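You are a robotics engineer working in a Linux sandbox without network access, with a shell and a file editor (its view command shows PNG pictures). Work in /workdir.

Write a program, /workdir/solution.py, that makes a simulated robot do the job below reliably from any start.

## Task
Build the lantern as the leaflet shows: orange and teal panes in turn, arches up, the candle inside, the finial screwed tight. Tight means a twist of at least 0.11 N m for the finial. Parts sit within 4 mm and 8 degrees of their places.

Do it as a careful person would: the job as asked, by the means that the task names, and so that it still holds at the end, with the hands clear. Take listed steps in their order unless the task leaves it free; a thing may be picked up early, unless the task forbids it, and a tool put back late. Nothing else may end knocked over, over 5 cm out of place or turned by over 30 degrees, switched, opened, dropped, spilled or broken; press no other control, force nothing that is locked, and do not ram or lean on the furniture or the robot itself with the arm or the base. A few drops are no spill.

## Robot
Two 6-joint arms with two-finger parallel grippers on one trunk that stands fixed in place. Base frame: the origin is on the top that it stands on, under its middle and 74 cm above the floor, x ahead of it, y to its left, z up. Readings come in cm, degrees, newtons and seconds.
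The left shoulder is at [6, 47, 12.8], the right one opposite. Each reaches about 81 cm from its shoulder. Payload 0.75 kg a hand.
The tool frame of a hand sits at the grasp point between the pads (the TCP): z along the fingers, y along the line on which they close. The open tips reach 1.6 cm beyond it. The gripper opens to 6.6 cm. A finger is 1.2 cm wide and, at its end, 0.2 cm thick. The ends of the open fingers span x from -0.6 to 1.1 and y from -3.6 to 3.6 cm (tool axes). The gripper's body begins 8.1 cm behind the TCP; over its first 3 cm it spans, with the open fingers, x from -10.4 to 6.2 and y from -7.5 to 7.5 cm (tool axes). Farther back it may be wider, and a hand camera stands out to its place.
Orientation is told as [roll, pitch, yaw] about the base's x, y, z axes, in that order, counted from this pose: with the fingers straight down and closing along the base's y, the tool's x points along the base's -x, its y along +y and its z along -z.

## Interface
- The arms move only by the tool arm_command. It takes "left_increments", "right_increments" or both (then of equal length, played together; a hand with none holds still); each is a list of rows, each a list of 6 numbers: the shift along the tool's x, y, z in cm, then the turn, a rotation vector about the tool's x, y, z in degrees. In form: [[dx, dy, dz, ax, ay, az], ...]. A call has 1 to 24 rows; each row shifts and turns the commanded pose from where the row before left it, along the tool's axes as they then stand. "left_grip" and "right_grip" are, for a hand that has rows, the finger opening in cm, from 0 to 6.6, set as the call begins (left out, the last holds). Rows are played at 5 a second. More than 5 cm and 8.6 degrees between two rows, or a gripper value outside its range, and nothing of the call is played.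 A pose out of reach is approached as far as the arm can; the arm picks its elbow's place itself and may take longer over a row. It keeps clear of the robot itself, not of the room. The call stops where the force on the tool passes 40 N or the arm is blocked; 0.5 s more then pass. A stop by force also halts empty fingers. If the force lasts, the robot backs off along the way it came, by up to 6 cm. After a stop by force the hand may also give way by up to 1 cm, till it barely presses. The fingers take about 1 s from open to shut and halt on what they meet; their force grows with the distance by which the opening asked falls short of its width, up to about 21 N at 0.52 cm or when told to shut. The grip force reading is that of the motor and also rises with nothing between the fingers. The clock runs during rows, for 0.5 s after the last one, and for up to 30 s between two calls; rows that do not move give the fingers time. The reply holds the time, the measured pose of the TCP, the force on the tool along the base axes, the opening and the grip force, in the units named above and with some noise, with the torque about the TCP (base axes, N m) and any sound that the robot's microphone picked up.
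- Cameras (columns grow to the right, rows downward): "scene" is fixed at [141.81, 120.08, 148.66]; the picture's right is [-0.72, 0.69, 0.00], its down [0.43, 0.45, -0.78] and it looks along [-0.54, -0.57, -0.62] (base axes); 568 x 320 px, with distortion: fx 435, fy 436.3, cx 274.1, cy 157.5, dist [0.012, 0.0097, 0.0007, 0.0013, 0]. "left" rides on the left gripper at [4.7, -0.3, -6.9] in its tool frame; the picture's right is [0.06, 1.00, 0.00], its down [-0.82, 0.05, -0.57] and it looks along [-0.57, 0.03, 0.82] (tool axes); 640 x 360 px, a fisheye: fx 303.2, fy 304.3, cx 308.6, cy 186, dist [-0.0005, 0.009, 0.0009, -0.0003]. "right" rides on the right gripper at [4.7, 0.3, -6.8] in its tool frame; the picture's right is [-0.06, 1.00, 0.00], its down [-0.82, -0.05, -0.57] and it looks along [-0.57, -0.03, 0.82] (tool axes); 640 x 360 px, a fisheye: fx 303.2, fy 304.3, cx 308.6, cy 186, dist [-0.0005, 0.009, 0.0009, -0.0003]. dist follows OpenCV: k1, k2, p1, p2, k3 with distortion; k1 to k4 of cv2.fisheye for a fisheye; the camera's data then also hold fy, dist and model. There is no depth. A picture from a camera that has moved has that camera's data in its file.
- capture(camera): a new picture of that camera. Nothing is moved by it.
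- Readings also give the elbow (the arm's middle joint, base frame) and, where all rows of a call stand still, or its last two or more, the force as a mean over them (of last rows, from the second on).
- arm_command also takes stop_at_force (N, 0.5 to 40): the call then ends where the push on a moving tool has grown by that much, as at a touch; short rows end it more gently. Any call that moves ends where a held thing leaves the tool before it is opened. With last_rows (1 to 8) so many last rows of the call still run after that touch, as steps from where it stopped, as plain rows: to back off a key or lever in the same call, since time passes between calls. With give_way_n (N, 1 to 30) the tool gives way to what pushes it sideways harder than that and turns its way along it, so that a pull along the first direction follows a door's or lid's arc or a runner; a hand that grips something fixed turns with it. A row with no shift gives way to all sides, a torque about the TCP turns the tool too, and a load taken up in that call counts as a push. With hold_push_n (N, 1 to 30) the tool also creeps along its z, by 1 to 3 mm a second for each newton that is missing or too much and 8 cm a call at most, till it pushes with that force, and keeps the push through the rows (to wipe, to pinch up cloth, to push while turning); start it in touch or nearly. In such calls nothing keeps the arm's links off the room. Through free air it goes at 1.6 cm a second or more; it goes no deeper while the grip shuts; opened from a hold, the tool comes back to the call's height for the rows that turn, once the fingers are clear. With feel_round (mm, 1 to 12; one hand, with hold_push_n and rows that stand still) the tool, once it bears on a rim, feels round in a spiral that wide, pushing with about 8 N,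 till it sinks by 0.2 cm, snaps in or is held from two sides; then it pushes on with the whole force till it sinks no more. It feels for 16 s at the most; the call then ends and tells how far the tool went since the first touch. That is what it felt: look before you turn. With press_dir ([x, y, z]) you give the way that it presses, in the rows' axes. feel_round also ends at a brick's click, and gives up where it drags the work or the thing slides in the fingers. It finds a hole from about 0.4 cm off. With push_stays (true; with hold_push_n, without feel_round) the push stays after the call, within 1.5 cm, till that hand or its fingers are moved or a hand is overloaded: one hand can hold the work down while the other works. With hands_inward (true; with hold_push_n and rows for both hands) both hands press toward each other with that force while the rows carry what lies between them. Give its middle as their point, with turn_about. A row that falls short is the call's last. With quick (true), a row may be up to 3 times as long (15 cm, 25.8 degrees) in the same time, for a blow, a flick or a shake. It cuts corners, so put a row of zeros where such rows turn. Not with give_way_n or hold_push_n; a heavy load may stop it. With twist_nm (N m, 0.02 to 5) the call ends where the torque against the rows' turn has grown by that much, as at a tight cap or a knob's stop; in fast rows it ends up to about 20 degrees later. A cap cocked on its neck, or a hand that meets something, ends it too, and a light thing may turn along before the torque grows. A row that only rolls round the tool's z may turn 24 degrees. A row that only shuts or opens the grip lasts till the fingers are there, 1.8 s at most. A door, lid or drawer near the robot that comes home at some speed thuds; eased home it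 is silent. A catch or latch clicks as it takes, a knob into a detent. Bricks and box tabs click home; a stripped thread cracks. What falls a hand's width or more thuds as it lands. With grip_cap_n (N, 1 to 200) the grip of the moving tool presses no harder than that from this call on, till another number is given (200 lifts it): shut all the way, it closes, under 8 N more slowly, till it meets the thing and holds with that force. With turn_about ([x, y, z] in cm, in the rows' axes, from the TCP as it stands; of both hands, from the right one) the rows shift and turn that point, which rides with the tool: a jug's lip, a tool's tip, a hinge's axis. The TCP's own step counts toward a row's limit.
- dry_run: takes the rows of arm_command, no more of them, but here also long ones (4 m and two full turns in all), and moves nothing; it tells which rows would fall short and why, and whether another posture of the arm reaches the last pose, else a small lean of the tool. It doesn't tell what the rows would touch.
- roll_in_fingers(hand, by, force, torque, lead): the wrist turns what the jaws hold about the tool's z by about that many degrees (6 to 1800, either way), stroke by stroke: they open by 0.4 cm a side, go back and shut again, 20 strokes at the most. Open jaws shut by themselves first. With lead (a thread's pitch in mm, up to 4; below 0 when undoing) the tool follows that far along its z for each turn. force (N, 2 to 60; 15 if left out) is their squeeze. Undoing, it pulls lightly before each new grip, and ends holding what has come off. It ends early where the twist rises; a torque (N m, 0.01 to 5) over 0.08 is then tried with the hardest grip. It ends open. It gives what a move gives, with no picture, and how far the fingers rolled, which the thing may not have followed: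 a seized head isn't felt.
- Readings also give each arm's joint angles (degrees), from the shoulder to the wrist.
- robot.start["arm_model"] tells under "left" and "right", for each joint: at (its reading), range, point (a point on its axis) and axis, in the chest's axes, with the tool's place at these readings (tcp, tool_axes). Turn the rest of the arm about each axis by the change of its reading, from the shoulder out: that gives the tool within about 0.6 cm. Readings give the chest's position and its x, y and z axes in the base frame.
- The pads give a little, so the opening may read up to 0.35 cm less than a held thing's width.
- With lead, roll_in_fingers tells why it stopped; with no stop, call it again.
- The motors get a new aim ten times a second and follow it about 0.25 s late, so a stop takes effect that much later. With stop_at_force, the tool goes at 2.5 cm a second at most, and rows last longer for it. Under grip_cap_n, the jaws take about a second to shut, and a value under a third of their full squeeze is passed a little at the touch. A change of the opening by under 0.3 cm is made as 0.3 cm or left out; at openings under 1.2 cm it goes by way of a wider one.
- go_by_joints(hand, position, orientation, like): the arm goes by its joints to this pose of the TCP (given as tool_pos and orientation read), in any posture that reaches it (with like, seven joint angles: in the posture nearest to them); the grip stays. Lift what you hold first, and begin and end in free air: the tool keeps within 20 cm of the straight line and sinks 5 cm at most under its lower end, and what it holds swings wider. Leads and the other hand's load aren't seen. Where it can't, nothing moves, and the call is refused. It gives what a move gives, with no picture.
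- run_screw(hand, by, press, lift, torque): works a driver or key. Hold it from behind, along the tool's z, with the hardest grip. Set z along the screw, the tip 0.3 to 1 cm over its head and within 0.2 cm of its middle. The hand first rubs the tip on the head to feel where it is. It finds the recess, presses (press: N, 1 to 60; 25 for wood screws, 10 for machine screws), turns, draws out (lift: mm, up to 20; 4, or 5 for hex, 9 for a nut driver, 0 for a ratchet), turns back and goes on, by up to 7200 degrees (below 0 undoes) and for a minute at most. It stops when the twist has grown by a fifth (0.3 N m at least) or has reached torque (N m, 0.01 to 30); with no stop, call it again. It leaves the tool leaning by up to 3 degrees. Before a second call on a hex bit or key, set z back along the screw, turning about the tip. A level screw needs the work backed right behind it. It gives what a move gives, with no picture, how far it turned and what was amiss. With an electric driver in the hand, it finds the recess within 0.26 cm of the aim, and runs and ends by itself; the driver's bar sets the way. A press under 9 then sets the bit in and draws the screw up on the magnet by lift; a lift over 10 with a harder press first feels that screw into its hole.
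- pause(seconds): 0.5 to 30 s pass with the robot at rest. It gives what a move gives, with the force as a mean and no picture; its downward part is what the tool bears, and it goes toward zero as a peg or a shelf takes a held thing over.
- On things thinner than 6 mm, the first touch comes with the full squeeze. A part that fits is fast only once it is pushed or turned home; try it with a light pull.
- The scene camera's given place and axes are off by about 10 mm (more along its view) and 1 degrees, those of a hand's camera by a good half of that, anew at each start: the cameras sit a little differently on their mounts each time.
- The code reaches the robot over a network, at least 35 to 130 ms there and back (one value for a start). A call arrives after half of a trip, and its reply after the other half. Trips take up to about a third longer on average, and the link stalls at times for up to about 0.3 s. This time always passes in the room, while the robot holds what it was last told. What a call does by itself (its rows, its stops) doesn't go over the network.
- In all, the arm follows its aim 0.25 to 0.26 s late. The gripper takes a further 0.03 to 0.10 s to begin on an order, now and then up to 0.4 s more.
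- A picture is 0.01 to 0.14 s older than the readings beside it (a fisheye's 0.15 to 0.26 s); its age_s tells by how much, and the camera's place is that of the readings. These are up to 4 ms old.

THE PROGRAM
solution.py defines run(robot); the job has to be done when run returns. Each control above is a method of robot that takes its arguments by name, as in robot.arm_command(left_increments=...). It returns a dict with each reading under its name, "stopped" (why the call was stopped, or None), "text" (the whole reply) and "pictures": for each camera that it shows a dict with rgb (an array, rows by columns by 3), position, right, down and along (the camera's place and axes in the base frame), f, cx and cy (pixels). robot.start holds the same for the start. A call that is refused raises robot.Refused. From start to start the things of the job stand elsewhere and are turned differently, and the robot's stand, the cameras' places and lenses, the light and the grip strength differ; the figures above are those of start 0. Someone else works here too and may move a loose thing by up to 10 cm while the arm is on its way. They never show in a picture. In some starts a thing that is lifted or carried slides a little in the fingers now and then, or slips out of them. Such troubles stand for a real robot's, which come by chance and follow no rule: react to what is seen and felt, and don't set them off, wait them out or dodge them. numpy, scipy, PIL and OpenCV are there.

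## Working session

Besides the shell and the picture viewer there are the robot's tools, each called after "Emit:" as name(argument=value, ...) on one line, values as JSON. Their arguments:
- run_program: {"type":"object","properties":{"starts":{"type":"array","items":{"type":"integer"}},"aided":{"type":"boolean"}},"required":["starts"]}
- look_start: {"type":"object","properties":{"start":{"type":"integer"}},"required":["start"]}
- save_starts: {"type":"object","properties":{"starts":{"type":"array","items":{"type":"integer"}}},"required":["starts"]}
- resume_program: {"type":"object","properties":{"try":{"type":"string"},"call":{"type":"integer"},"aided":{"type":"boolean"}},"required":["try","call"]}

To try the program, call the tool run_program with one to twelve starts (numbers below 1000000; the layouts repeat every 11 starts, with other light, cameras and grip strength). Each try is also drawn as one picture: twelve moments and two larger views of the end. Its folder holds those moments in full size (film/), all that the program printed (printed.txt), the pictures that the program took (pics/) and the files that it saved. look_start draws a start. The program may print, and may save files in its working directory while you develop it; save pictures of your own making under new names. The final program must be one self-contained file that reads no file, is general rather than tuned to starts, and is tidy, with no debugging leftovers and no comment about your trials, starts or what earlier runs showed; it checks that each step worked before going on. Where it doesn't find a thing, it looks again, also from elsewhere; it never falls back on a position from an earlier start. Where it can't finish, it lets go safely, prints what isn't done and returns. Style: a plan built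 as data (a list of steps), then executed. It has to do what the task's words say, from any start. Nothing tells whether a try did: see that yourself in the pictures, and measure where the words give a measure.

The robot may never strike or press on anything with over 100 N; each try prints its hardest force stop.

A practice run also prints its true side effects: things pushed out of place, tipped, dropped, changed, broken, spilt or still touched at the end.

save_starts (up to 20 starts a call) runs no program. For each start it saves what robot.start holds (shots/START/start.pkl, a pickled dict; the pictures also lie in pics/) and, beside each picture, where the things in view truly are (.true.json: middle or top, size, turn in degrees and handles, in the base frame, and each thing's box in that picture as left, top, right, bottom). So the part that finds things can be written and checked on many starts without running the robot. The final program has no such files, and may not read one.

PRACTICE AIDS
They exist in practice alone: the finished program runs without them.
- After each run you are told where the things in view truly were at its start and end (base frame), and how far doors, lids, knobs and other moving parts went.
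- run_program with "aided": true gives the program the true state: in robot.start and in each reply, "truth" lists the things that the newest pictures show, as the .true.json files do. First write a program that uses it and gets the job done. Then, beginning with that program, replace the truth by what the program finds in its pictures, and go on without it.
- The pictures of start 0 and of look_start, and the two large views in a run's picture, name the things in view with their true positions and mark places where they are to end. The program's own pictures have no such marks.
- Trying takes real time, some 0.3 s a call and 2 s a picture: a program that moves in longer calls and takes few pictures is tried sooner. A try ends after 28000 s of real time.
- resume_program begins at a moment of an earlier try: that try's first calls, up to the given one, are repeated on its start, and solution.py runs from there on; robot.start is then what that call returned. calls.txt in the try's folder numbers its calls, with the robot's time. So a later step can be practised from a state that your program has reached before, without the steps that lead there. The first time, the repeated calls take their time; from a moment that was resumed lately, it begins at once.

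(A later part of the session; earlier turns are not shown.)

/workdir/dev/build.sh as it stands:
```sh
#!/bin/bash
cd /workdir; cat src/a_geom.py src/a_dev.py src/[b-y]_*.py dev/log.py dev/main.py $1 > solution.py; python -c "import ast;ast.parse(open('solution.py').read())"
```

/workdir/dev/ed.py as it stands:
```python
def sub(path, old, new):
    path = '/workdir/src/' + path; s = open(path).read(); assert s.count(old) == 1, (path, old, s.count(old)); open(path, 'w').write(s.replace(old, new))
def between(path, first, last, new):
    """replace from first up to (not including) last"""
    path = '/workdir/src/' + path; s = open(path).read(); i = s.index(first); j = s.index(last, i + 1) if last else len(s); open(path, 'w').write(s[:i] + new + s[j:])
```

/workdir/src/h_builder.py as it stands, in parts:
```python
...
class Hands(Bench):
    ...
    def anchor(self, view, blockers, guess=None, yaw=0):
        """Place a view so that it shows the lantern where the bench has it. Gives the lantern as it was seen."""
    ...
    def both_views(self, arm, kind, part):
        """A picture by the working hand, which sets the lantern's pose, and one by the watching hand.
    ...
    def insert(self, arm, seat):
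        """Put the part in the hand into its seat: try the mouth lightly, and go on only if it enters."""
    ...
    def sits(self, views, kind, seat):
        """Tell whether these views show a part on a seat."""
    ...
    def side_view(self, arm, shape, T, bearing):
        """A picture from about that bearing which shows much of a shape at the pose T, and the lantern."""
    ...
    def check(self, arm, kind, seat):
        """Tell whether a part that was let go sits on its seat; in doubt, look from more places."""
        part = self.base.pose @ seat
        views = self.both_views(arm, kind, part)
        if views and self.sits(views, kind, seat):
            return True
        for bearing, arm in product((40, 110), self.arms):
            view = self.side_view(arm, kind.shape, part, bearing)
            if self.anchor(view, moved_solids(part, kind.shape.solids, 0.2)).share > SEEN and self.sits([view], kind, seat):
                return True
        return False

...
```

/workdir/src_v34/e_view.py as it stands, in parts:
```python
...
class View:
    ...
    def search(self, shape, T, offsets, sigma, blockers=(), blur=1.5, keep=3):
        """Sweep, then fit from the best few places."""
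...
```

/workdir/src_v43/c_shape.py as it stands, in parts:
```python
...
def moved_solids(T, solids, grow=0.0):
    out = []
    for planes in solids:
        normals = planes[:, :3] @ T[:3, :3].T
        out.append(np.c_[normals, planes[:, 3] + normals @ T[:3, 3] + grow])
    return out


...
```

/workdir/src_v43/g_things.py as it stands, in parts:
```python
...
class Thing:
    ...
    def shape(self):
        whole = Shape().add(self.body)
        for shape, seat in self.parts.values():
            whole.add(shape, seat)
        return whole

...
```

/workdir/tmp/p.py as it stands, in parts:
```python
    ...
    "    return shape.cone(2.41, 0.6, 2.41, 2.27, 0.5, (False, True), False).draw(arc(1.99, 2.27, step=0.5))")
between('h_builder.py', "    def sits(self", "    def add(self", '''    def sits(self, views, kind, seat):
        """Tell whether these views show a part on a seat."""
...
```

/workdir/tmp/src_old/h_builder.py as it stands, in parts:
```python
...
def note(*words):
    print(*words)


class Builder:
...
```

```bash
cd /workdir && python - <<'E'
import sys; sys.path.insert(0,'dev')
from ed import *
sub('h_builder.py','''        if views and self.sits(views, kind, seat):
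''','''        if views and (self.sits(views, kind, seat) or self.sits(views[1:], kind, seat)):
''')
E
cat > tmp/fallback.py <<'E'

_check = Builder.check
def check(self, arm, kind, seat):
    part = self.base.pose @ seat
    views = self.both_views(arm, kind, part)
    first = bool(views) and self.sits(views, kind, seat)
    second = bool(views) and self.sits(views[1:], kind, seat)
    results = []
    if len(self.base.parts) in (0, 1, 4, 6, 7, 10, 12, 13, 14):
        for bearing, a in product((40, 110), self.arms):
            view = self.side_view(a, kind.shape, part, bearing)
            share = self.anchor(view, moved_solids(part, kind.shape.solids, 0.2)).share
            results.append((round(share, 2), int(self.sits([view], kind, seat))))
    note("FALLBACK", kind.name, len(self.base.parts), int(first), int(second), results)
    return first or second or any(r[1] for r in results)
Builder.check = check
E
cat dev/main.py; dev/build.sh tmp/fallback.py
```

```text
def main(robot):
    b = Builder(robot); go_on(b, 0)
def go_on(b, first):
    CUR[1:] = [b]
    for k, (name, step, args) in list(enumerate(PLAN))[first:]:
        note('--', name)
        try: b.perform(step, args)
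        except Trouble: note(traceback.format_exc()); b.give_up(); raise
        b.step = k; save(b, name)
    print('DONE', [n for n in NOTES if 'TROUBLE' in n or 'STOPPED' in n and 'torque' not in n])
```

Emit:
run_program(starts=[274,278], aided=true)

```text
start 274: the program ran to its end; ended at 1778 s after 887 calls; force stops 0; side effects: none; picture: runs/045_start274/film.png
truly, at the start (base frame, cm): lantern base middle [19.6, -4.1, 1.3], turned 71.0 degrees; lantern post middle [23.3, -34.6, 7.1], turned 143.0 degrees; orange pane middle [23.6, 11.7, 5.9], turned 167.0 degrees; lantern post middle [26.3, -30.6, 7.1], turned 143.0 degrees; orange pane middle [24.4, 15.2, 5.9], turned 167.0 degrees; lantern post middle [29.3, -26.6, 7.1], turned 143.0 degrees; orange pane middle [25.2, 18.8, 5.9], turned 167.0 degrees; lantern post middle [19.3, -31.6, 7.1], turned 143.0 degrees; teal pane middle [26.0, 22.3, 5.9], turned 167.0 degrees; lantern post middle [22.3, -27.6, 7.1], turned 143.0 degrees; teal pane middle [26.9, 25.8, 5.9], turned 167.0 degrees; lantern post middle [25.3, -23.6, 7.1], turned 143.0 degrees; teal pane middle [27.7, 29.3, 5.9], turned 167.0 degrees; battery candle middle [4.7, -21.3, 3.9], turned 83.0 degrees; lantern roof middle [3.0, 21.2, 4.1], turned 87.0 degrees; finial middle [12.9, -33.4, 1.9], turned 98.0 degrees
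truly, at the end (base frame, cm): lantern base middle [18.4, 0.8, 1.3], turned 47.0 degrees; lantern post middle [14.0, -3.9, 7.3], turned -133.0 degrees; orange pane middle [23.7, 2.4, 8.0], turned 108.0 degrees; lantern post middle [22.7, 5.6, 7.3], turned 48.0 degrees; orange pane middle [17.1, -4.6, 8.0], turned -12.0 degrees; lantern post middle [20.3, -5.4, 7.3], turned 167.0 degrees; teal pane middle [19.6, 6.3, 8.0], turned 168.0 degrees; lantern post middle [24.7, -0.6, 7.3], turned -132.0 degrees; lantern post middle [16.4, 7.0, 7.3], turned 107.0 degrees; teal pane middle [22.4, -3.0, 8.0], turned 47.0 degrees; lantern roof middle [18.2, 0.9, 16.7], turned 107.0 degrees; finial middle [18.2, 0.9, 21.8], turned -43.0 degrees; post block middle [24.3, -29.1, 1.2], turned 53.0 degrees; pane rack middle [25.7, 20.7, 1.1], turned 77.0 degrees
DONE ["701  STOPPED stopped in row 4 (right hand): the force on the tool changed by as much as was asked; the commanded pose now lies on the row's line, as far along as the tool got"]

start 278: the program ran to its end; ended at 1865 s after 914 calls; force stops 0; side effects: none; picture: runs/045_start278/film.png
truly, at the start (base frame, cm): lantern base middle [15.0, 4.0, 1.3], turned -89.0 degrees; lantern post middle [3.9, 28.4, 7.1], turned 17.0 degrees; orange pane middle [4.3, -9.8, 5.9], turned -14.0 degrees; lantern post middle [5.4, 23.6, 7.1], turned 17.0 degrees; orange pane middle [3.4, -13.3, 5.9], turned -14.0 degrees; lantern post middle [6.8, 18.9, 7.1], turned 17.0 degrees; orange pane middle [2.6, -16.8, 5.9], turned -14.0 degrees; lantern post middle [8.7, 29.9, 7.1], turned 17.0 degrees; teal pane middle [1.7, -20.2, 5.9], turned -14.0 degrees; lantern post middle [10.1, 25.1, 7.1],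 turned 17.0 degrees; teal pane middle [0.8, -23.7, 5.9], turned -14.0 degrees; lantern post middle [11.6, 20.3, 7.1], turned 17.0 degrees; teal pane middle [-0.1, -27.2, 5.9], turned -14.0 degrees; battery candle middle [26.6, 23.1, 3.9], turned -78.0 degrees; lantern roof middle [30.1, -23.0, 4.1], turned -69.0 degrees; finial middle [33.1, 26.1, 1.9], turned -107.0 degrees
truly, at the end (base frame, cm): lantern base middle [16.5, -1.4, 1.3], turned -99.0 degrees; lantern post middle [11.4, 2.6, 7.3], turned 21.0 degrees; orange pane middle [20.0, 2.9, 8.0], turned -39.0 degrees; lantern post middle [10.4, -3.8, 7.3], turned 81.0 degrees; lantern post middle [15.5, -7.8, 7.3], turned -99.0 degrees; orange pane middle [18.4, -6.7, 8.0], turned -159.0 degrees; lantern post middle [17.4, 5.0, 7.3], turned 81.0 degrees; teal pane middle [14.5, 3.8, 8.0], turned -159.0 degrees; lantern post middle [22.5, 0.9, 7.3], turned 21.0 degrees; teal pane middle [12.9, -5.7, 8.0], turned 141.0 degrees; lantern post middle [21.5, -5.5, 7.3], turned -39.0 degrees; teal pane middle [22.0, -2.4, 8.0], turned 81.0 degrees; lantern roof middle [16.4, -1.4, 16.7], turned -39.0 degrees; finial middle [16.4, -1.4, 21.8], turned 8.0 degrees; post block middle [7.8, 24.4, 1.2], turned -73.0 degrees; lantern leaflet middle [50.0, 13.0, 13.3], turned -87.0 degrees
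DONE []
```

```bash
cd /workdir && grep -h FALLBACK runs/045_start27*/notes.txt | sed 's/np.float64//g' | cut -c1-150; grep -c . runs/045_start274/notes.txt; grep -h "^[0-9]* *STOPPED" runs/045_start27*/notes.txt | cut -c1-120 | head; grep -n -B6 -A6 "^701" runs/045_start274/notes.txt | cut -c1-160
```

```text
125FALLBACK candle 0 1 1 [((0.77), 1), ((0.83), 1), ((0.78), 1), ((0.86), 1)]
181FALLBACK post 1 1 1 [((0.69), 1), ((0.81), 1), ((0.72), 1), ((0.83), 1)]
209FALLBACK post 2 1 1 []
244FALLBACK post 3 1 1 []
302FALLBACK post 4 1 1 [((0.71), 1), ((0.76), 1), ((0.67), 1), ((0.75), 0)]
332FALLBACK post 5 1 1 []
381FALLBACK post 6 1 1 [((0.59), 1), ((0.77), 0), ((0.68), 1), ((0.78), 1)]
432FALLBACK pane 7 1 1 [((0.63), 1), ((0.79), 1), ((0.7), 0), ((0.78), 1)]
463FALLBACK pane 8 1 1 []
501FALLBACK pane 9 1 1 []
554FALLBACK pane 10 1 1 [((0.62), 1), ((0.76), 1), ((0.74), 1), ((0.74), 1)]
585FALLBACK pane 11 1 1 []
640FALLBACK pane 12 1 1 [((0.67), 1), ((0.73), 1), ((0.66), 1), ((0.73), 1)]
690FALLBACK roof 13 1 1 [((0.68), 1), ((0.81), 1), ((0.79), 1), ((0.7), 1)]
850FALLBACK finial 14 1 1 [((0.46), 0), ((0.51), 1), ((0.54), 1), ((0.49), 1)]
124FALLBACK candle 0 1 1 [((0.85), 1), ((0.88), 1), ((0.9), 1), ((0.82), 1)]
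179FALLBACK post 1 1 1 [((0.78), 0), ((0.85), 1), ((0.82), 1), ((0.79), 1)]
211FALLBACK post 2 1 1 []
244FALLBACK post 3 1 1 []
297FALLBACK post 4 1 1 [((0.77), 1), ((0.74), 1), ((0.78), 1), ((0.79), 1)]
332FALLBACK post 5 1 1 []
383FALLBACK post 6 1 1 [((0.76), 1), ((0.75), 1), ((0.71), 1), ((0.71), 1)]
436FALLBACK pane 7 1 1 [((0.7), 1), ((0.76), 1), ((0.71), 1), ((0.77), 1)]
473FALLBACK pane 8 1 1 []
511FALLBACK pane 9 1 1 []
566FALLBACK pane 10 1 1 [((0.66), 1), ((0.7), 1), ((0.69), 1), ((0.66), 1)]
604FALLBACK pane 11 1 1 []
669FALLBACK pane 12 1 1 [((0.75), 1), ((0.69), 1), ((0.75), 1), ((0.64), 1)]
720FALLBACK roof 13 1 1 [((0.69), 1), ((0.71), 1), ((0.73), 1), ((0.69), 1)]
878FALLBACK finial 14 1 1 [((0.5), 1), ((0.58), 1), ((0.55), 0), ((0.55), 1)]
652
701  STOPPED stopped in row 4 (right hand): the force on the tool changed by as much as was asked; the commanded pose no
801  STOPPED stopped in row 22 (right hand): the torque grew by the amount asked; the commanded pose is now the measured
830  STOPPED stopped in row 21 (left hand): the torque grew by the amount asked; the commanded pose is now the measured 
845  STOPPED stopped in row 5 (left hand): the torque grew by the amount asked; the commanded pose is now the measured o
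559-== state 691 the roof t=1292
560-691-- the finial
561-691  grasp 1.7 10 45
562-694  sight finial 0.88 92 [ 0.04  0.15  0.13 -0.29 -0.54 -0.  ]
563-697  width 2.59 [ 0.    0.02  0.18  0.02  0.15 -0.06]
564-700  sink 0.7 [-0.08 -0.08  0.62 -0.29  0.43 -0.2 ] 
565:701  STOPPED stopped in row 4 (right hand): the force on the tool changed by as much as was asked; the commanded pose now lies on the row's line, as far alo
566-704  grasp 0.6 0 15
567-707  sight finial 0.93 91 [ 0.01 -0.05  0.1  -0.21 -0.3  -0.  ]
568-712  width 2.59 [ 0.11  0.01  0.08  0.02  0.28 -0.01]
569-714  watch 1.89 [16. 17. 22.] 93
570-717  sight base 0.91 129 [ 0.06 -0.17 -0.24  0.17 -0.11 -0.02]
571-718  anchor 0.73 553 [ 0.08 -0.08  0.3  -0.57  0.41  0.46]
```

View /workdir/runs/045_start274/film.png

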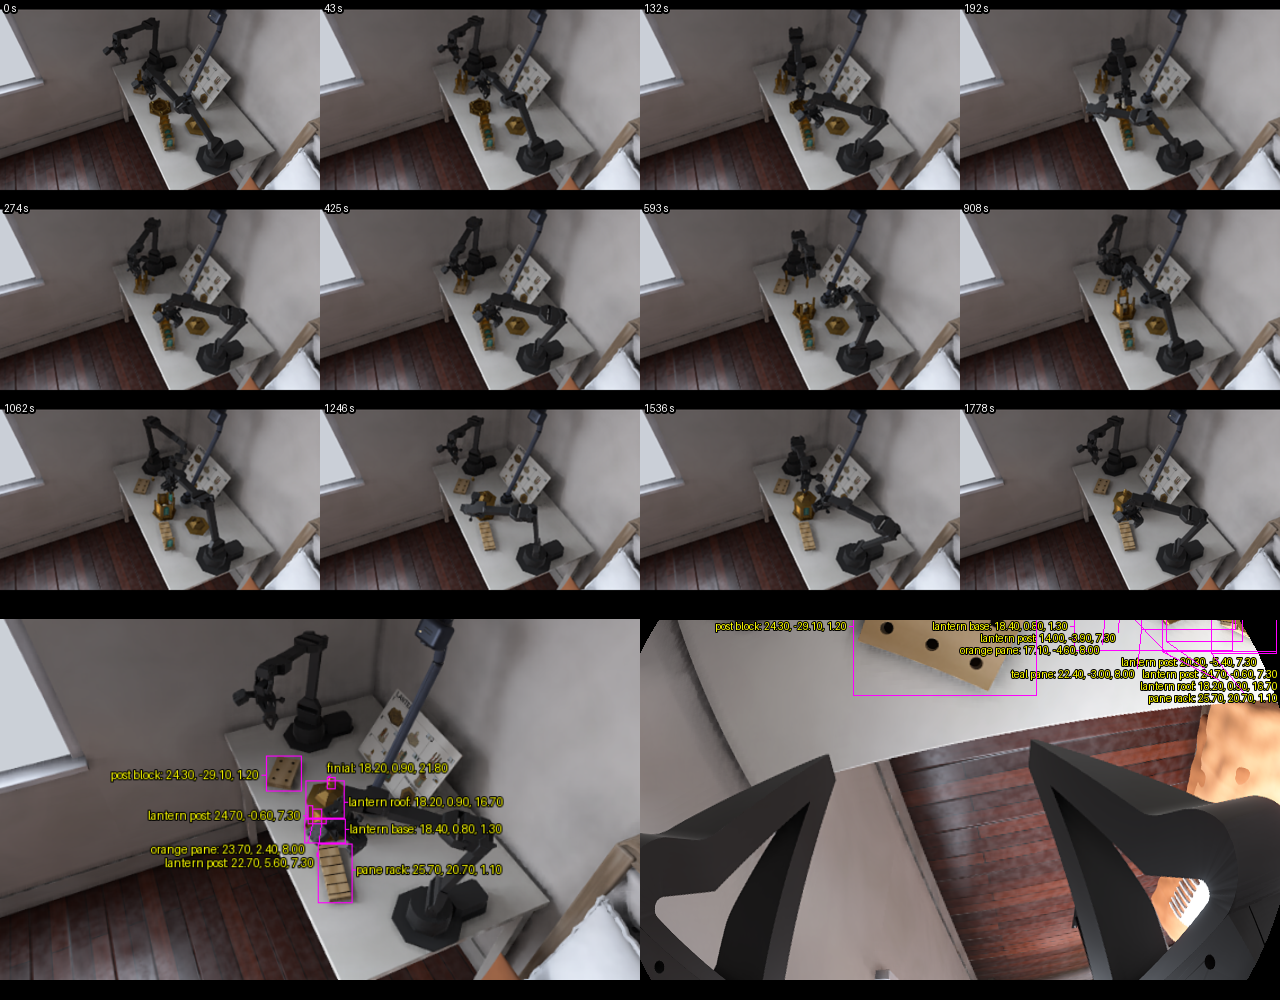

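```bash
cd /workdir && dev/build.sh && cp -r src src_v44 && du -sh runs && df -h /workdir | tail -1
```

```text
3.4G	runs
/dev/vda        252G  4.8G   77G   6% /
```

Emit:
run_program(starts=[271,275,276,277,279,280], aided=true)

```text
start 271: the program ran to its end; ended at 1423 s after 813 calls; force stops 0; side effects: none; picture: runs/046_start271/film.png
truly, at the start (base frame, cm): lantern base middle [18.4, 3.3, 1.3], turned 116.0 degrees; lantern post middle [24.1, -27.8, 7.1], turned 151.0 degrees; orange pane middle [27.8, 20.4, 5.9], turned 166.0 degrees; lantern post middle [26.5, -23.4, 7.1], turned 151.0 degrees; orange pane middle [28.6, 23.9, 5.9], turned 166.0 degrees; lantern post middle [28.9, -19.0, 7.1], turned 151.0 degrees; orange pane middle [29.4, 27.4, 5.9], turned 166.0 degrees; lantern post middle [19.7, -25.4, 7.1], turned 151.0 degrees; teal pane middle [30.3, 30.9, 5.9], turned 166.0 degrees; lantern post middle [22.1, -21.0, 7.1], turned 151.0 degrees; teal pane middle [31.1, 34.4, 5.9], turned 166.0 degrees; lantern post middle [24.5, -16.6, 7.1], turned 151.0 degrees; teal pane middle [32.0, 37.9, 5.9], turned 166.0 degrees; battery candle middle [-2.1, -8.1, 3.9], turned 99.0 degrees; lantern roof middle [5.9, 26.2, 4.1], turned 92.0 degrees; finial middle [3.1, -15.4, 1.9], turned 108.0 degrees
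truly, at the end (base frame, cm): lantern base middle [18.9, 1.1, 1.3], turned 106.0 degrees; lantern post middle [20.8, -5.2, 7.3], turned 166.0 degrees; orange pane middle [24.3, 2.5, 8.0], turned 106.0 degrees; lantern post middle [25.3, -0.5, 7.3], turned -134.0 degrees; lantern post middle [23.4, 5.7, 7.3], turned 46.0 degrees; orange pane middle [17.6, -4.3, 8.0], turned 166.0 degrees; lantern post middle [14.5, -3.6, 7.3], turned -134.0 degrees; teal pane middle [20.3, 6.4, 8.0], turned 166.0 degrees; lantern post middle [17.1, 7.2, 7.3], turned 106.0 degrees; teal pane middle [22.9, -2.9, 8.0], turned -134.0 degrees; lantern roof middle [18.9, 1.1, 16.7], turned 106.0 degrees; finial middle [18.9, 1.1, 21.8], turned -124.0 degrees; pane rack middle [29.9, 29.1, 1.1], turned 76.0 degrees; post block middle [24.2, -22.3, 1.2], turned 61.0 degrees
DONE []

start 275: the program ran to its end; ended at 1268 s after 708 calls; force stops 0; side effects: none; picture: runs/046_start275/film.png
truly, at the start (base frame, cm): lantern base middle [18.3, -3.8, 1.3], turned 104.0 degrees; lantern post middle [28.2, -33.6, 7.1], turned 161.0 degrees; orange pane middle [28.2, 15.8, 5.9], turned -173.0 degrees; lantern post middle [29.9, -28.9, 7.1], turned 161.0 degrees; orange pane middle [27.8, 19.4, 5.9], turned -173.0 degrees; lantern post middle [31.5, -24.1, 7.1], turned 161.0 degrees; orange pane middle [27.4, 23.0, 5.9], turned -173.0 degrees; lantern post middle [23.5, -31.9, 7.1], turned 161.0 degrees; teal pane middle [26.9, 26.5, 5.9], turned -173.0 degrees; lantern post middle [25.2, -27.2, 7.1], turned 161.0 degrees; teal pane middle [26.5, 30.1, 5.9], turned -173.0 degrees; lantern post middle [26.8, -22.5, 7.1], turned 161.0 degrees; teal pane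 middle [26.0, 33.7, 5.9], turned -173.0 degrees; battery candle middle [11.3, -20.9, 3.9], turned 87.0 degrees; lantern roof middle [5.7, 22.6, 4.1], turned 88.0 degrees; finial middle [16.6, -33.1, 1.9], turned 88.0 degrees
truly, at the end (base frame, cm): lantern base middle [17.7, 0.8, 1.3], turned 105.0 degrees; lantern post middle [13.2, -3.8, 7.3], turned -136.0 degrees; orange pane middle [19.3, 6.2, 8.0], turned 165.0 degrees; lantern post middle [16.1, 7.1, 7.3], turned 105.0 degrees; orange pane middle [21.6, -3.2, 8.0], turned -135.0 degrees; lantern post middle [19.5, -5.4, 7.3], turned 165.0 degrees; lantern post middle [24.0, -0.8, 7.3], turned -135.0 degrees; teal pane middle [16.2, -4.6, 8.0], turned -15.0 degrees; lantern post middle [22.3, 5.4, 7.3], turned 165.0 degrees; teal pane middle [23.1, 2.2, 8.0], turned 105.0 degrees; lantern roof middle [17.7, 0.6, 16.7], turned 165.0 degrees; finial middle [17.7, 0.6, 21.8], turned -95.0 degrees; post block middle [27.5, -28.0, 1.2], turned 71.0 degrees; pane rack middle [27.1, 24.8, 1.1], turned 97.0 degrees
DONE []

start 276: the program ran to its end; ended at 1287 s after 711 calls; force stops 0; side effects: none; picture: runs/046_start276/film.png
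truly, at the start (base frame, cm): lantern base middle [17.4, -2.2, 1.3], turned 56.0 degrees; lantern post middle [26.9, -30.1, 7.1], turned 169.0 degrees; orange pane middle [32.2, 17.8, 5.9], turned -160.0 degrees; lantern post middle [27.8, -25.2, 7.1], turned 169.0 degrees; orange pane middle [31.0, 21.1, 5.9], turned -160.0 degrees; lantern post middle [28.8, -20.3, 7.1], turned 169.0 degrees; orange pane middle [29.7, 24.5, 5.9], turned -160.0 degrees; lantern post middle [22.0, -29.1, 7.1], turned 169.0 degrees; teal pane middle [28.5, 27.9, 5.9], turned -160.0 degrees; lantern post middle [22.9, -24.2, 7.1], turned 169.0 degrees; teal pane middle [27.2, 31.3, 5.9], turned -160.0 degrees; lantern post middle [23.9, -19.3, 7.1], turned 169.0 degrees; teal pane middle [26.0, 34.6, 5.9], turned -160.0 degrees; battery candle middle [12.6, -24.4, 3.9], turned 126.0 degrees; lantern roof middle [2.8, 20.0, 4.1], turned 93.0 degrees; finial middle [3.3, -29.0, 1.9], turned 62.0 degrees
truly, at the end (base frame, cm): lantern base middle [17.7, 1.4, 1.3], turned 56.0 degrees; lantern post middle [20.5, -4.4, 7.3], turned 176.0 degrees; orange pane middle [22.7, 3.8, 8.0], turned 116.0 degrees; lantern post middle [24.1, 1.0, 7.3], turned -124.0 degrees; lantern post middle [21.3, 6.8, 7.3], turned 56.0 degrees; orange pane middle [17.2, -4.1, 8.0], turned -4.0 degrees; lantern post middle [14.1, -3.9, 7.3], turned -124.0 degrees; teal pane middle [18.1, 7.0, 8.0], turned 175.0 degrees; lantern post middle [11.2, 1.9, 7.3], turned 175.0 degrees; lantern post middle [14.8, 7.2, 7.3], turned 115.0 degrees; teal pane middle [22.2, -1.8, 8.0], turned -124.0 degrees; lantern roof middle [17.6, 1.3, 16.7], turned 116.0 degrees; finial middle [17.6, 1.3, 21.8], turned -152.0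 degrees; pane rack middle [29.1, 26.3, 1.1], turned 111.0 degrees; post block middle [25.4, -24.7, 1.2], turned 79.0 degrees
DONE []

start 277: the program ran to its end; ended at 1335 s after 754 calls; force stops 0; side effects: none; picture: runs/046_start277/film.png
truly, at the start (base frame, cm): lantern base middle [14.7, -7.2, 1.3], turned 86.0 degrees; lantern post middle [26.0, -33.0, 7.1], turned 151.0 degrees; orange pane middle [24.3, 11.5, 5.9], turned 158.0 degrees; lantern post middle [28.5, -28.6, 7.1], turned 151.0 degrees; orange pane middle [25.7, 14.8, 5.9], turned 158.0 degrees; lantern post middle [30.9, -24.3, 7.1], turned 151.0 degrees; orange pane middle [27.0, 18.2, 5.9], turned 158.0 degrees; lantern post middle [21.7, -30.6, 7.1], turned 151.0 degrees; teal pane middle [28.4, 21.5, 5.9], turned 158.0 degrees; lantern post middle [24.1, -26.2, 7.1], turned 151.0 degrees; teal pane middle [29.7, 24.8, 5.9], turned 158.0 degrees; lantern post middle [26.5, -21.8, 7.1], turned 151.0 degrees; teal pane middle [31.0, 28.2, 5.9], turned 158.0 degrees; battery candle middle [-1.7, -14.9, 3.9], turned 78.0 degrees; lantern roof middle [2.3, 24.1, 4.1], turned 77.0 degrees; finial middle [4.9, -30.7, 1.9], turned 99.0 degrees
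truly, at the end (base frame, cm): lantern base middle [16.9, 0.5, 1.3], turned 105.0 degrees; lantern post middle [12.4, -4.1, 7.3], turned -136.0 degrees; orange pane middle [18.4, 5.8, 8.0], turned 165.0 degrees; lantern post middle [10.7, 2.1, 7.3], turned 164.0 degrees; lantern post middle [15.2, 6.7, 7.3], turned 105.0 degrees; orange pane middle [20.8, -3.5, 8.0], turned -135.0 degrees; lantern post middle [18.6, -5.8, 7.3], turned 165.0 degrees; teal pane middle [13.0, 4.4, 8.0], turned 45.0 degrees; lantern post middle [23.2, -1.2, 7.3], turned -135.0 degrees; teal pane middle [15.4, -4.9, 8.0], turned -15.0 degrees; lantern post middle [21.5, 5.1, 7.3], turned 165.0 degrees; teal pane middle [22.3, 1.8, 8.0], turned 105.0 degrees; lantern roof middle [16.9, 0.4, 16.7], turned 165.0 degrees; finial middle [16.9, 0.4, 21.8], turned -138.0 degrees; post block middle [26.2, -27.5, 1.2], turned 61.0 degrees; pane rack middle [27.7, 19.8, 1.1], turned 68.0 degrees
DONE ["568  STOPPED stopped in row 5 (right hand): the force on the tool changed by as much as was asked; the commanded pose now lies on the row's line, as far along as the tool got"]

start 279: the program ran to its end; ended at 1374 s after 730 calls; force stops 0; side effects: none; picture: runs/046_start279/film.png
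truly, at the start (base frame, cm): lantern base middle [19.5, 3.9, 1.3], turned -113.0 degrees; lantern post middle [6.3, 30.7, 7.1], turned -7.0 degrees; orange pane middle [2.7, -10.3, 5.9], turned -7.0 degrees; lantern post middle [5.6, 25.7, 7.1], turned -7.0 degrees; orange pane middle [2.3, -13.9, 5.9], turned -7.0 degrees; lantern post middle [5.0, 20.8, 7.1], turned -7.0 degrees; orange pane middle [1.8, -17.4, 5.9], turned -7.0 degrees; lantern post middle [11.2, 30.1, 7.1], turned -7.0 degrees; teal pane middle [1.3, -21.0, 5.9], turned -7.0 degrees; lantern post middle [10.6, 25.1, 7.1], turned -7.0 degrees; teal pane middle [0.9, -24.6, 5.9], turned -7.0 degrees; lantern post middle [10.0, 20.1, 7.1], turned -7.0 degrees; teal pane middle [0.4, -28.2, 5.9], turned -7.0 degrees; battery candle middle [19.7, 26.3, 3.9], turned -114.0 degrees; lantern roof middle [21.1, -26.4, 4.1], turned -100.0 degrees; finial middle [30.4, 29.3, 1.9], turned -112.0 degrees
truly, at the end (base frame, cm): lantern base middle [16.5, -1.5, 1.3], turned -110.0 degrees; lantern post middle [12.3, 3.5, 7.3], turned 10.0 degrees; orange pane middle [20.8, 2.1, 8.0], turned -50.0 degrees; lantern post middle [10.1, -2.6, 7.3], turned 70.0 degrees; lantern post middle [14.2, -7.5, 7.3], turned 10.0 degrees; orange pane middle [17.4, -7.0, 8.0], turned -171.0 degrees; lantern post middle [18.7, 4.6, 7.3], turned -50.0 degrees; teal pane middle [15.6, 4.1, 8.0], turned 9.0 degrees; lantern post middle [22.9, -0.3, 7.3], turned -110.0 degrees; teal pane middle [12.1, -5.0, 8.0], turned 130.0 degrees; lantern post middle [20.6, -6.4, 7.3], turned -171.0 degrees; teal pane middle [21.7, -3.4, 8.0], turned 70.0 degrees; lantern roof middle [16.4, -1.4, 16.7], turned -51.0 degrees; finial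 middle [16.4, -1.4, 21.8], turned 12.0 degrees; post block middle [8.1, 25.5, 1.2], turned -97.0 degrees; pane rack middle [1.6, -19.2, 1.1], turned -98.0 degrees
DONE []

start 280: the program ran to its end; ended at 1390 s after 739 calls; force stops 0; side effects: none; picture: runs/046_start280/film.png
truly, at the start (base frame, cm): lantern base middle [17.7, 3.1, 1.3], turned -123.0 degrees; lantern post middle [2.1, 32.4, 7.1], turned -6.0 degrees; orange pane middle [4.8, -15.0, 5.9], turned -12.0 degrees; lantern post middle [1.6, 27.4, 7.1], turned -6.0 degrees; orange pane middle [4.1, -18.6, 5.9], turned -12.0 degrees; lantern post middle [1.1, 22.4, 7.1], turned -6.0 degrees; orange pane middle [3.3, -22.1, 5.9], turned -12.0 degrees; lantern post middle [7.1, 31.9, 7.1], turned -6.0 degrees; teal pane middle [2.6, -25.6, 5.9], turned -12.0 degrees; lantern post middle [6.6, 26.9, 7.1], turned -6.0 degrees; teal pane middle [1.8, -29.1, 5.9], turned -12.0 degrees; lantern post middle [6.1, 21.9, 7.1], turned -6.0 degrees; teal pane middle [1.1, -32.6, 5.9], turned -12.0 degrees; battery candle middle [30.8, 23.3, 3.9], turned -96.0 degrees; lantern roof middle [23.0, -20.0, 4.1], turned -82.0 degrees; finial middle [13.6, 33.4, 1.9], turned -66.0 degrees
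truly, at the end (base frame, cm): lantern base middle [17.2, -1.7, 1.3], turned -111.0 degrees; lantern post middle [13.1, 3.4, 7.3], turned 9.0 degrees; orange pane middle [16.3, 3.9, 8.0], turned 8.0 degrees; lantern post middle [10.8, -2.7, 7.3], turned 69.0 degrees; orange pane middle [12.8, -5.1, 8.0], turned -50.0 degrees; lantern post middle [14.8, -7.7, 7.3], turned 8.0 degrees; orange pane middle [22.3, -3.8, 8.0], turned -111.0 degrees; lantern post middle [19.5, 4.4, 7.3], turned -51.0 degrees; teal pane middle [11.9, 0.3, 8.0], turned 68.0 degrees; lantern post middle [23.6, -0.7, 7.3], turned -111.0 degrees; teal pane middle [18.0, -7.2, 8.0], turned -172.0 degrees; lantern post middle [21.3, -6.7, 7.3], turned -172.0 degrees; teal pane middle [21.6, 1.8, 8.0], turned 129.0 degrees; lantern roof middle [17.1, -1.5, 16.7], turned -52.0 degrees; finial middle [17.1, -1.5, 21.8], turned 56.0 degrees; post block middle [4.1, 27.2, 1.2], turned -96.0 degrees
DONE []
```

```bash
cd /workdir; grep "^== state" runs/046_start271/notes.txt | cut -c1-50 | tr '\n' ';'; echo; sed -n 1,60p runs/046_start271/notes.txt | cut -c1-130
```

```text
== state 47 look round t=89;== state 91 set the base t=192;== state 122 the candle t=246;== state 156 post 1 t=302;== state 191 post 2 t=353;== state 223 post 3 t=404;== state 255 post 4 t=455;== state 284 post 5 t=496;== state 329 post 6 t=560;== state 357 orange pane 1 t=602;== state 389 orange pane 2 t=655;== state 423 orange pane 3 t=710;== state 506 teal pane 1 t=808;== state 573 teal pane 2 t=895;== state 608 teal pane 3 t=950;== state 641 the roof t=1002;== state 780 the finial t=1340;== state 809 straighten the roof t=1404;== state 813 clear the hands t=1423;
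0-- look round
12  eye 1.0 70 [-0.33 -0.46 -0.42  0.82 -0.53 -0.45]
12  eye 0.94 66 [-0.43 -0.48 -0.38  0.81 -0.   -0.3 ]
12  eye 0.9 63 [-0.43 -0.49 -0.42  0.67 -0.01 -0.48]
12  eye 0.91 64 [-0.42 -0.49 -0.41  0.66 -0.03 -0.34]
12  eye 0.74 52 [-0.27 -0.79  0.16 -0.18  0.1   0.35]
12  find base [(0.78, [16.8, 3.2])]
12  locate base 0.78 [17.02  3.04]
35  eye 0.97 68 [-0.51 -0.11  0.74  0.08  0.39 -0.03]
35  eye 0.97 68 [-0.47 -0.11  0.73  0.1   0.16 -0.08]
35  eye 1.0 70 [-0.47 -0.15  0.73 -0.12  0.16 -0.03]
35  eye 1.0 70 [-0.5  -0.12  0.72  0.02  0.3  -0.03]
35  eye 0.96 67 [-0.49 -0.14  0.76 -0.02  0.28 -0.1 ]
35  find base [(0.96, [18.0, 4.4]), (0.3, [17.6, 2.0]), (0.29, [15.2, 2.4])]
35  locate base 0.96 [18.07  4.36]
47  calibration 12 10
47  room [np.float64(13.75), np.float64(10.0)]
47  find pane rack [(0.85, [30.0, 29.4]), (0.75, [30.4, 32.2]), (0.78, [29.2, 27.0]), (0.62, [31.2, 34.6]), (0.74, [28.4, 24.6])]
47  find pane rack [(0.27, [24.0, -22.0]), (0.26, [22.4, -24.4]), (0.28, [24.8, -19.6]), (0.21, [24.8, -24.4]), (0.24, [27.2, -20.
47  locate pane rack 0.85 [29.8  28.88]
47  find post block [(0.11, [5.2, 26.2]), (0.12, [7.6, 26.2]), (0.11, [6.0, 28.6]), (0.1, [2.8, 26.2]), (0.1, [4.8, 23.8]), (0.11,
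47  find post block [(0.83, [24.0, -22.0]), (0.53, [24.0, -22.0])]
47  locate post block 0.83 [ 23.95 -22.21]
47  find roof [(0.82, [5.6, 26.2]), (0.81, [5.6, 28.6]), (0.43, [3.2, 26.6])]
47  find roof []
47  locate roof 0.82 [ 5.75 26.29]
47  find finial [(0.19, [36.4, 29.4]), (0.2, [0.4, 40.2]), (0.13, [26.0, 8.2]), (0.38, [39.6, 31.4]), (0.13, [36.4, 20.6])]
47  find finial [(0.74, [2.8, -15.2]), (0.42, [-1.6, -8.0]), (0.18, [25.2, -12.0]), (0.13, [30.4, -24.8]), (0.36, [-4.0, -5.2])]
47  locate finial 0.74 [  2.8  -15.26]
47  find candle [(0.33, [1.2, 40.2]), (0.13, [25.6, 9.8]), (0.1, [27.2, 7.0]), (0.1, [33.2, 21.0]), (0.14, [36.0, 20.6])]
47  find candle [(0.77, [-2.4, -8.0]), (0.06, [30.4, -25.6]), (0.19, [29.6, -15.2]), (0.14, [24.4, -12.0]), (0.39, [2.0, -6.4])]
47  locate candle 0.77 [-2.61 -7.59]
== state 47 look round t=89
47-- set the base
47  goal [-1.  -1.5  0. ] 0 0.6 8.7
50  sight base 0.96 226 [ 0.01 -0.05  0.02  0.18 -0.13  0.06]
52  sight base 0.22 49 [-1.92 -0.99 -0.45  0.05  0.77 -1.47]
62  find base [(0.85, [25.2, -3.6])]
62  locate base 0.85 [25.34 -3.5 ]
62  goal [-6.   4.5  0. ] -9 3.1 98.1
66  sight base 0.91 254 [-0.2   0.02 -0.01 -0.12 -0.05 -0.05]
68  sight base 0.84 211 [0.03 0.04 0.02 0.21 0.12 0.04]
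73  slid 1 [ 0.03 -0.06  0.03  0.19  0.25 -0.27]
77  sight base 0.86 245 [-0.04  0.11  0.06 -0.2  -0.06  1.  ]
77  goal [-6.   3.5  0. ] 0 2.0 73.7
79  sight base 0.93 251 [0.01 0.02 0.   0.3  0.12 0.03]
81  sight base 0.91 206 [ 0.01 -0.01  0.01 -0.17 -0.09 -0.01]
87  slid 2 [ 0.24  0.71  0.01  0.23  0.26 -0.96]
91  sight base 0.93 273 [-0.06  0.04  0.03 -0.04  0.06 -2.32]
91  goal [0. 0. 0.] 0 0.0 0.0
== state 91 set the base t=192
91-- the candle
91  goal [0. 0. 0.] 0 0.0 0.0
91  grasp 2.9 10 240
95  sight candle 0.83 73 [ 0.12 -0.51 -0.07  0.17  0.01 -0.  ]
99  width 3.64 [-0.03 -0.09  0.04  0.22  0.16  0.06]
101  watch 1.46 [ 4. 15. 14.] 23
105  sight base 0.92 163 [ 0.02 -0.   -0.01 -0.12 -0.08 -0.  ]
106  anchor 0.77 309 [ 0.17 -0.12  0.22 -0.37 -0.06  0.02]
106  held 0.72 119 [ 0.02 -0.09 -0.02 -0.03  0.27  0.88] near 0.72
```

```bash
cd /workdir && awk '/^423-- teal/,/== state 573/' runs/046_start271/notes.txt | grep -v "sight\|anchor" | cut -c1-120
```

```text
423-- teal pane 1
425  grasp 3.0 0 180
428  part 0.83 54 [-0.01  0.    0.    0.01 -0.01  0.04]
431  width 0.18 [-0.04 -0.01  0.07  0.17 -0.01 -0.05]
433  watch 2.55 [ 16. -10.  20.] 66
436  held 0.85 250 [-0.07  0.04 -0.11  0.31 -0.46 -0.28] near 0.85
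436  hover [ 0.08 -0.22 12.15 -0.23  0.59 -0.55]
438  settled [-0.02 -0.02 11.31 -0.25  0.17  0.09]
439  sink 10.4 [-0.08  0.11 10.96  0.58  0.53  0.14] 
440  sink 10.4 [-0.2   0.31 10.95  1.39  0.83  0.06] 
443  held 0.87 258 [ 0.02  0.02  0.04  0.54  0.42 -0.1 ] near 0.87
443  hover [-0.04 -0.15 12.33 -0.8  -0.51  0.04]
447  settled [ 0.02 -0.03 11.14 -0.33 -0.24  0.03]
448  sink 10.4 [-0.08  0.2  10.97  0.74  0.51 -0.  ] 
449  sink 10.4 [-0.18  0.32 10.97  1.52  0.85  0.06] 
452  held 0.86 257 [ 0.02 -0.01  0.06 -0.12  0.1   0.22] near 0.86
452  hover [-0.07  0.05 12.74  0.18  0.12  0.31]
455  settled [ 0.1   0.02 11.38  0.05 -0.11  0.08]
456  sink 10.4 [-0.12  0.18 11.    0.82  0.34  0.13] 
457  sink 10.4 [-0.26  0.38 11.06  1.79  1.03  0.1 ] 
460  held 0.84 254 [ 0.03 -0.   -0.01 -0.06  0.03 -0.03] near 0.84
460  hover [ 0.01  0.   12.71  0.3   0.31  0.08]
462  settled [-0.07  0.13 11.56  0.27  0.31  0.07]
463  sink 10.4 [-0.15  0.27 11.    0.9   0.64  0.01] 
464  sink 10.4 [-0.19  0.3  10.96  1.42  0.85  0.1 ] 
467  held 0.85 254 [-0.02 -0.   -0.02 -0.08  0.19  0.04] near 0.85
467  hover [-0.02 -0.04 12.38  0.28 -0.14  0.07]
468  settled [-0.04 -0.08 11.26 -0.   -0.23  0.16]
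469  sink 10.4 [-0.07  0.22 11.02  0.84  0.36 -0.08] 
470  sink 10.4 [-0.21  0.35 11.01  1.45  0.89 -0.1 ] 
473  held 0.83 249 [-0.02  0.   -0.02 -0.14  0.17 -0.06] near 0.83
473  hover [-0.   -0.03 12.37  0.07 -0.07 -0.01]
474  settled [ 0.1   0.23 11.55  0.08  0.14 -0.19]
475  sink 10.4 [-0.05  0.24 10.99  0.89  0.57 -0.13] 
476  sink 10.4 [-0.13  0.26 10.98  1.17  0.7  -0.14] 
479  held 0.81 246 [ 0.02 -0.01  0.03  0.08  0.21  0.06] near 0.81
479  hover [ 0.01 -0.06 12.38 -0.09 -0.13  0.11]
482  settled [-0.24 -0.01 11.32 -0.01 -0.02  0.  ]
483  sink 10.4 [-0.13  0.19 10.96  0.75  0.49 -0.05] 
484  sink 10.4 [-0.17  0.37 10.9   1.36  0.84 -0.08] 
487  held 0.87 266 [ 0.06 -0.01  0.   -0.28  0.05  0.23] near 0.87
487  hover [-0.05  0.09 12.41  0.34  0.02  0.44]
490  settled [ 0.08 -0.16 11.23 -0.07 -0.11  0.06]
491  sink 10.4 [-0.06  0.04 10.37 -0.07 -0.11  0.15] 
493  held 0.82 234 [-0.04  0.02 -0.08  0.31  0.06 -0.3 ] near 0.82
493  left [ 0.1  -0.21 10.31 -0.3  -0.25 -0.36]
494  sink 7.8 [ 0.03 -0.05  7.7  -0.29 -0.23 -0.01] 
495  sink 5.2 [ 0.04 -0.02  5.41  0.04 -0.03 -0.16] 
496  sink 2.6 [ 0.    0.01  2.81  0.21  0.2  -0.  ] 
497  sink 0.0 [-0.03  0.08  0.27  0.36  0.31 -0.18] 
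498  sink 0.0 [ 0.01  0.11 -0.09  0.57  0.1  -0.01] 
500  held 0.92 81 [-0.04 -0.01  0.38  0.18  0.6   0.36] near 0.92
500  left [ 0.14 -0.1   0.17  0.    0.03 -0.22]
505  check 0.75 82 [ 0.11  0.01  0.01 -0.23  0.27 -0.34]
== state 506 teal pane 1 t=808
506-- teal pane 2
507  grasp 2.7 0 180
510  part 0.86 56 [ 0.   -0.01  0.   -0.04  0.01  0.01]
513  width 0.18 [ 0.07 -0.06  0.08  0.23  0.32  0.1 ]
515  watch 2.09 [  3. -14.  19.] 31
518  held 0.61 161 [-0.07  0.04 -0.06  0.35 -0.23 -0.22] near 0.61
518  hover [-0.36 -0.48 11.52 -1.2  -1.02 -0.03]
523  settled [ 0.18  0.04 11.34  0.04 -0.42 -0.04]
524  sink 10.4 [-0.15 -0.03 10.97 -0.11  0.82  0.02] 
525  sink 10.4 [-0.28  0.18 10.93  0.27  1.35 -0.08] 
528  held 0.63 165 [-0.    0.01  0.02  0.37  0.1  -0.04] near 0.63
528  hover [-0.08 -0.01 12.8  -0.47  0.56  0.02]
533  settled [-0.07  0.09 11.32 -0.01  0.27 -0.13]
534  sink 10.4 [-0.13  0.05 11.01  0.07  0.92  0.09] 
535  sink 10.4 [-0.19  0.06 10.99  0.21  1.58  0.13] 
538  held 0.67 177 [-0.02  0.    0.01 -0.05 -0.11 -0.08] near 0.67
538  hover [-0.03 -0.09 12.86 -0.06  0.79 -0.09]
539  settled [ 0.11 -0.01 11.24 -0.03 -0.31  0.31]
540  sink 10.4 [-0.05  0.01 10.97  0.11  0.51  0.1 ] 
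541  sink 10.4 [-0.15  0.03 10.98  0.26  1.38  0.04] 
544  held 0.6 159 [ 0.03  0.   -0.01  0.04  0.02  0.05] near 0.60
544  hover [ 0.06 -0.09 12.84 -0.22  0.37  0.27]
547  settled [-0.06  0.07 11.17 -0.14 -0.14 -0.07]
548  sink 10.4 [-0.09  0.05 11.02  0.04  0.74 -0.05] 
549  sink 10.4 [-0.18  0.07 11.02  0.2   1.46 -0.  ] 
552  held 0.64 172 [ 0.03 -0.   -0.02 -0.03  0.24  0.15] near 0.64
552  hover [ 0.1   0.01 12.82  0.1   0.22  0.2 ]
557  settled [-0.18 -0.05 11.21  0.16  0.01  0.01]
558  sink 10.4 [ 0.01 -0.14 10.58 -0.16  0.14  0.14] 
560  held 0.65 164 [-0.04  0.01  0.01  0.08 -0.19 -0.17] near 0.65
560  left [-0.04 -0.25 10.57 -0.29  0.34 -0.03]
561  sink 7.8 [ 0.01 -0.02  7.79 -0.12 -0.04 -0.07] 
562  sink 5.2 [-0.06 -0.04  5.17 -0.12  0.03 -0.23] 
563  sink 2.6 [-0.05 -0.03  2.74  0.09  0.25  0.03] 
564  sink 0.0 [-0.08 -0.05  0.55  0.1   0.52  0.1 ] 
565  sink 0.0 [-0.04 -0.02  0.1   0.1   0.52  0.05] 
567  held 0.9 82 [ 0.01 -0.02 -0.01 -0.15  0.75 -0.21] near 0.90
567  left [ 0.03 -0.09 -0.02 -0.21 -0.3  -0.15]
572  check 0.89 111 [-0.02  0.01 -0.01 -0.13 -0.09  1.44]
== state 573 teal pane 2 t=895
```

```bash
cd /workdir && cat > dev/pecks.py <<'E'
import sys,glob,re,numpy as np
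from collections import Counter
rows=[]
for pat in sys.argv[1:]:
  for f in sorted(glob.glob('/workdir/runs/'+pat+'/notes.txt')):
    cur=None
    for l in open(f):
        m=re.match(r'\d+-- (.*)',l)
        if m: cur=dict(run=f.split('/')[-2],name=m.group(1),settled=[],left=[],held=[],watch=None,grasp=None); rows.append(cur); continue
        if cur is None: continue
        v=re.search(r'\[([^\]]*)\]',l)
        if ' settled ' in l: cur['settled'].append(np.array(v.group(1).split(),float))
        if ' left ' in l and v: cur['left'].append(np.array(v.group(1).split(),float))
        if '  watch ' in l: cur['watch']=l.split('watch')[1].strip()
        if '  grasp ' in l: cur['grasp']=l.split('grasp')[1].strip()
        if '  held ' in l: cur['held'].append(float(l.split()[2]))
for kind in ('candle','post','pane','roof','the finial'):
    r=[x for x in rows if kind in x['name'] and x['settled']]
    print(kind,len(r),sorted(Counter(len(x['settled']) for x in r).items()))
    L=np.array([x['left'][0] for x in r if x['left']])
    if len(L): print('   left mean',L.mean(0).round(2),'sd',L.std(0).round(2))
for x in rows:
    if len(x['settled'])>=3: print(x['run'],x['name'],len(x['settled']),x['grasp'],'|',x['watch'],'|',x['left'][-2][:3] if len(x['left'])>1 else '',x['held'][0])
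E
python dev/pecks.py '04[0-6]*'
```

```text
candle 26 [(1, 23), (2, 3)]
   left mean [-0.    0.02  0.91  0.08  0.   -0.01] sd [0.04 0.06 0.19 0.42 0.21 0.1 ]
post 144 [(1, 136), (2, 6), (3, 2)]
   left mean [ 0.01  0.03  1.12  0.18 -0.06  0.05] sd [0.04 0.03 0.18 0.34 0.3  0.35]
pane 144 [(1, 135), (2, 6), (3, 1), (5, 1), (8, 1)]
   left mean [ 1.000e-02 -1.000e-02  1.026e+01  1.000e-02 -4.000e-02 -3.000e-02] sd [0.07 0.06 0.19 0.32 0.45 0.23]
roof 24 [(1, 24)]
   left mean [-0.01 -0.01  0.21  0.06  0.05  0.03] sd [0.05 0.07 0.16 0.35 0.32 0.11]
the finial 24 [(1, 22), (2, 2)]
   left mean [0.05 0.05 0.02 0.04 0.07 0.09] sd [0. 0. 0. 0. 0. 0.]
040_start253 post 3 3 0.6 5 225 | 1.58 [ 1. 15. 14.] 66 | [0.04 0.04 1.1 ] 0.71
040_start253 post 5 3 0.0 0 210 | 1.75 [ 6. 11. 12.] 89 | [0.06 0.03 0.98] 0.75
042_start264 teal pane 2 3 7.9 10 0 | 2.28 [ 25. -16.  17.] 57 | [ 0.18  0.04 10.02] 0.83
046_start271 teal pane 1 8 3.0 0 180 | 2.55 [ 16. -10.  20.] 66 | [ 0.1  -0.21 10.31] 0.85
046_start271 teal pane 2 5 2.7 0 180 | 2.09 [  3. -14.  19.] 31 | [-0.04 -0.25 10.57] 0.61
```

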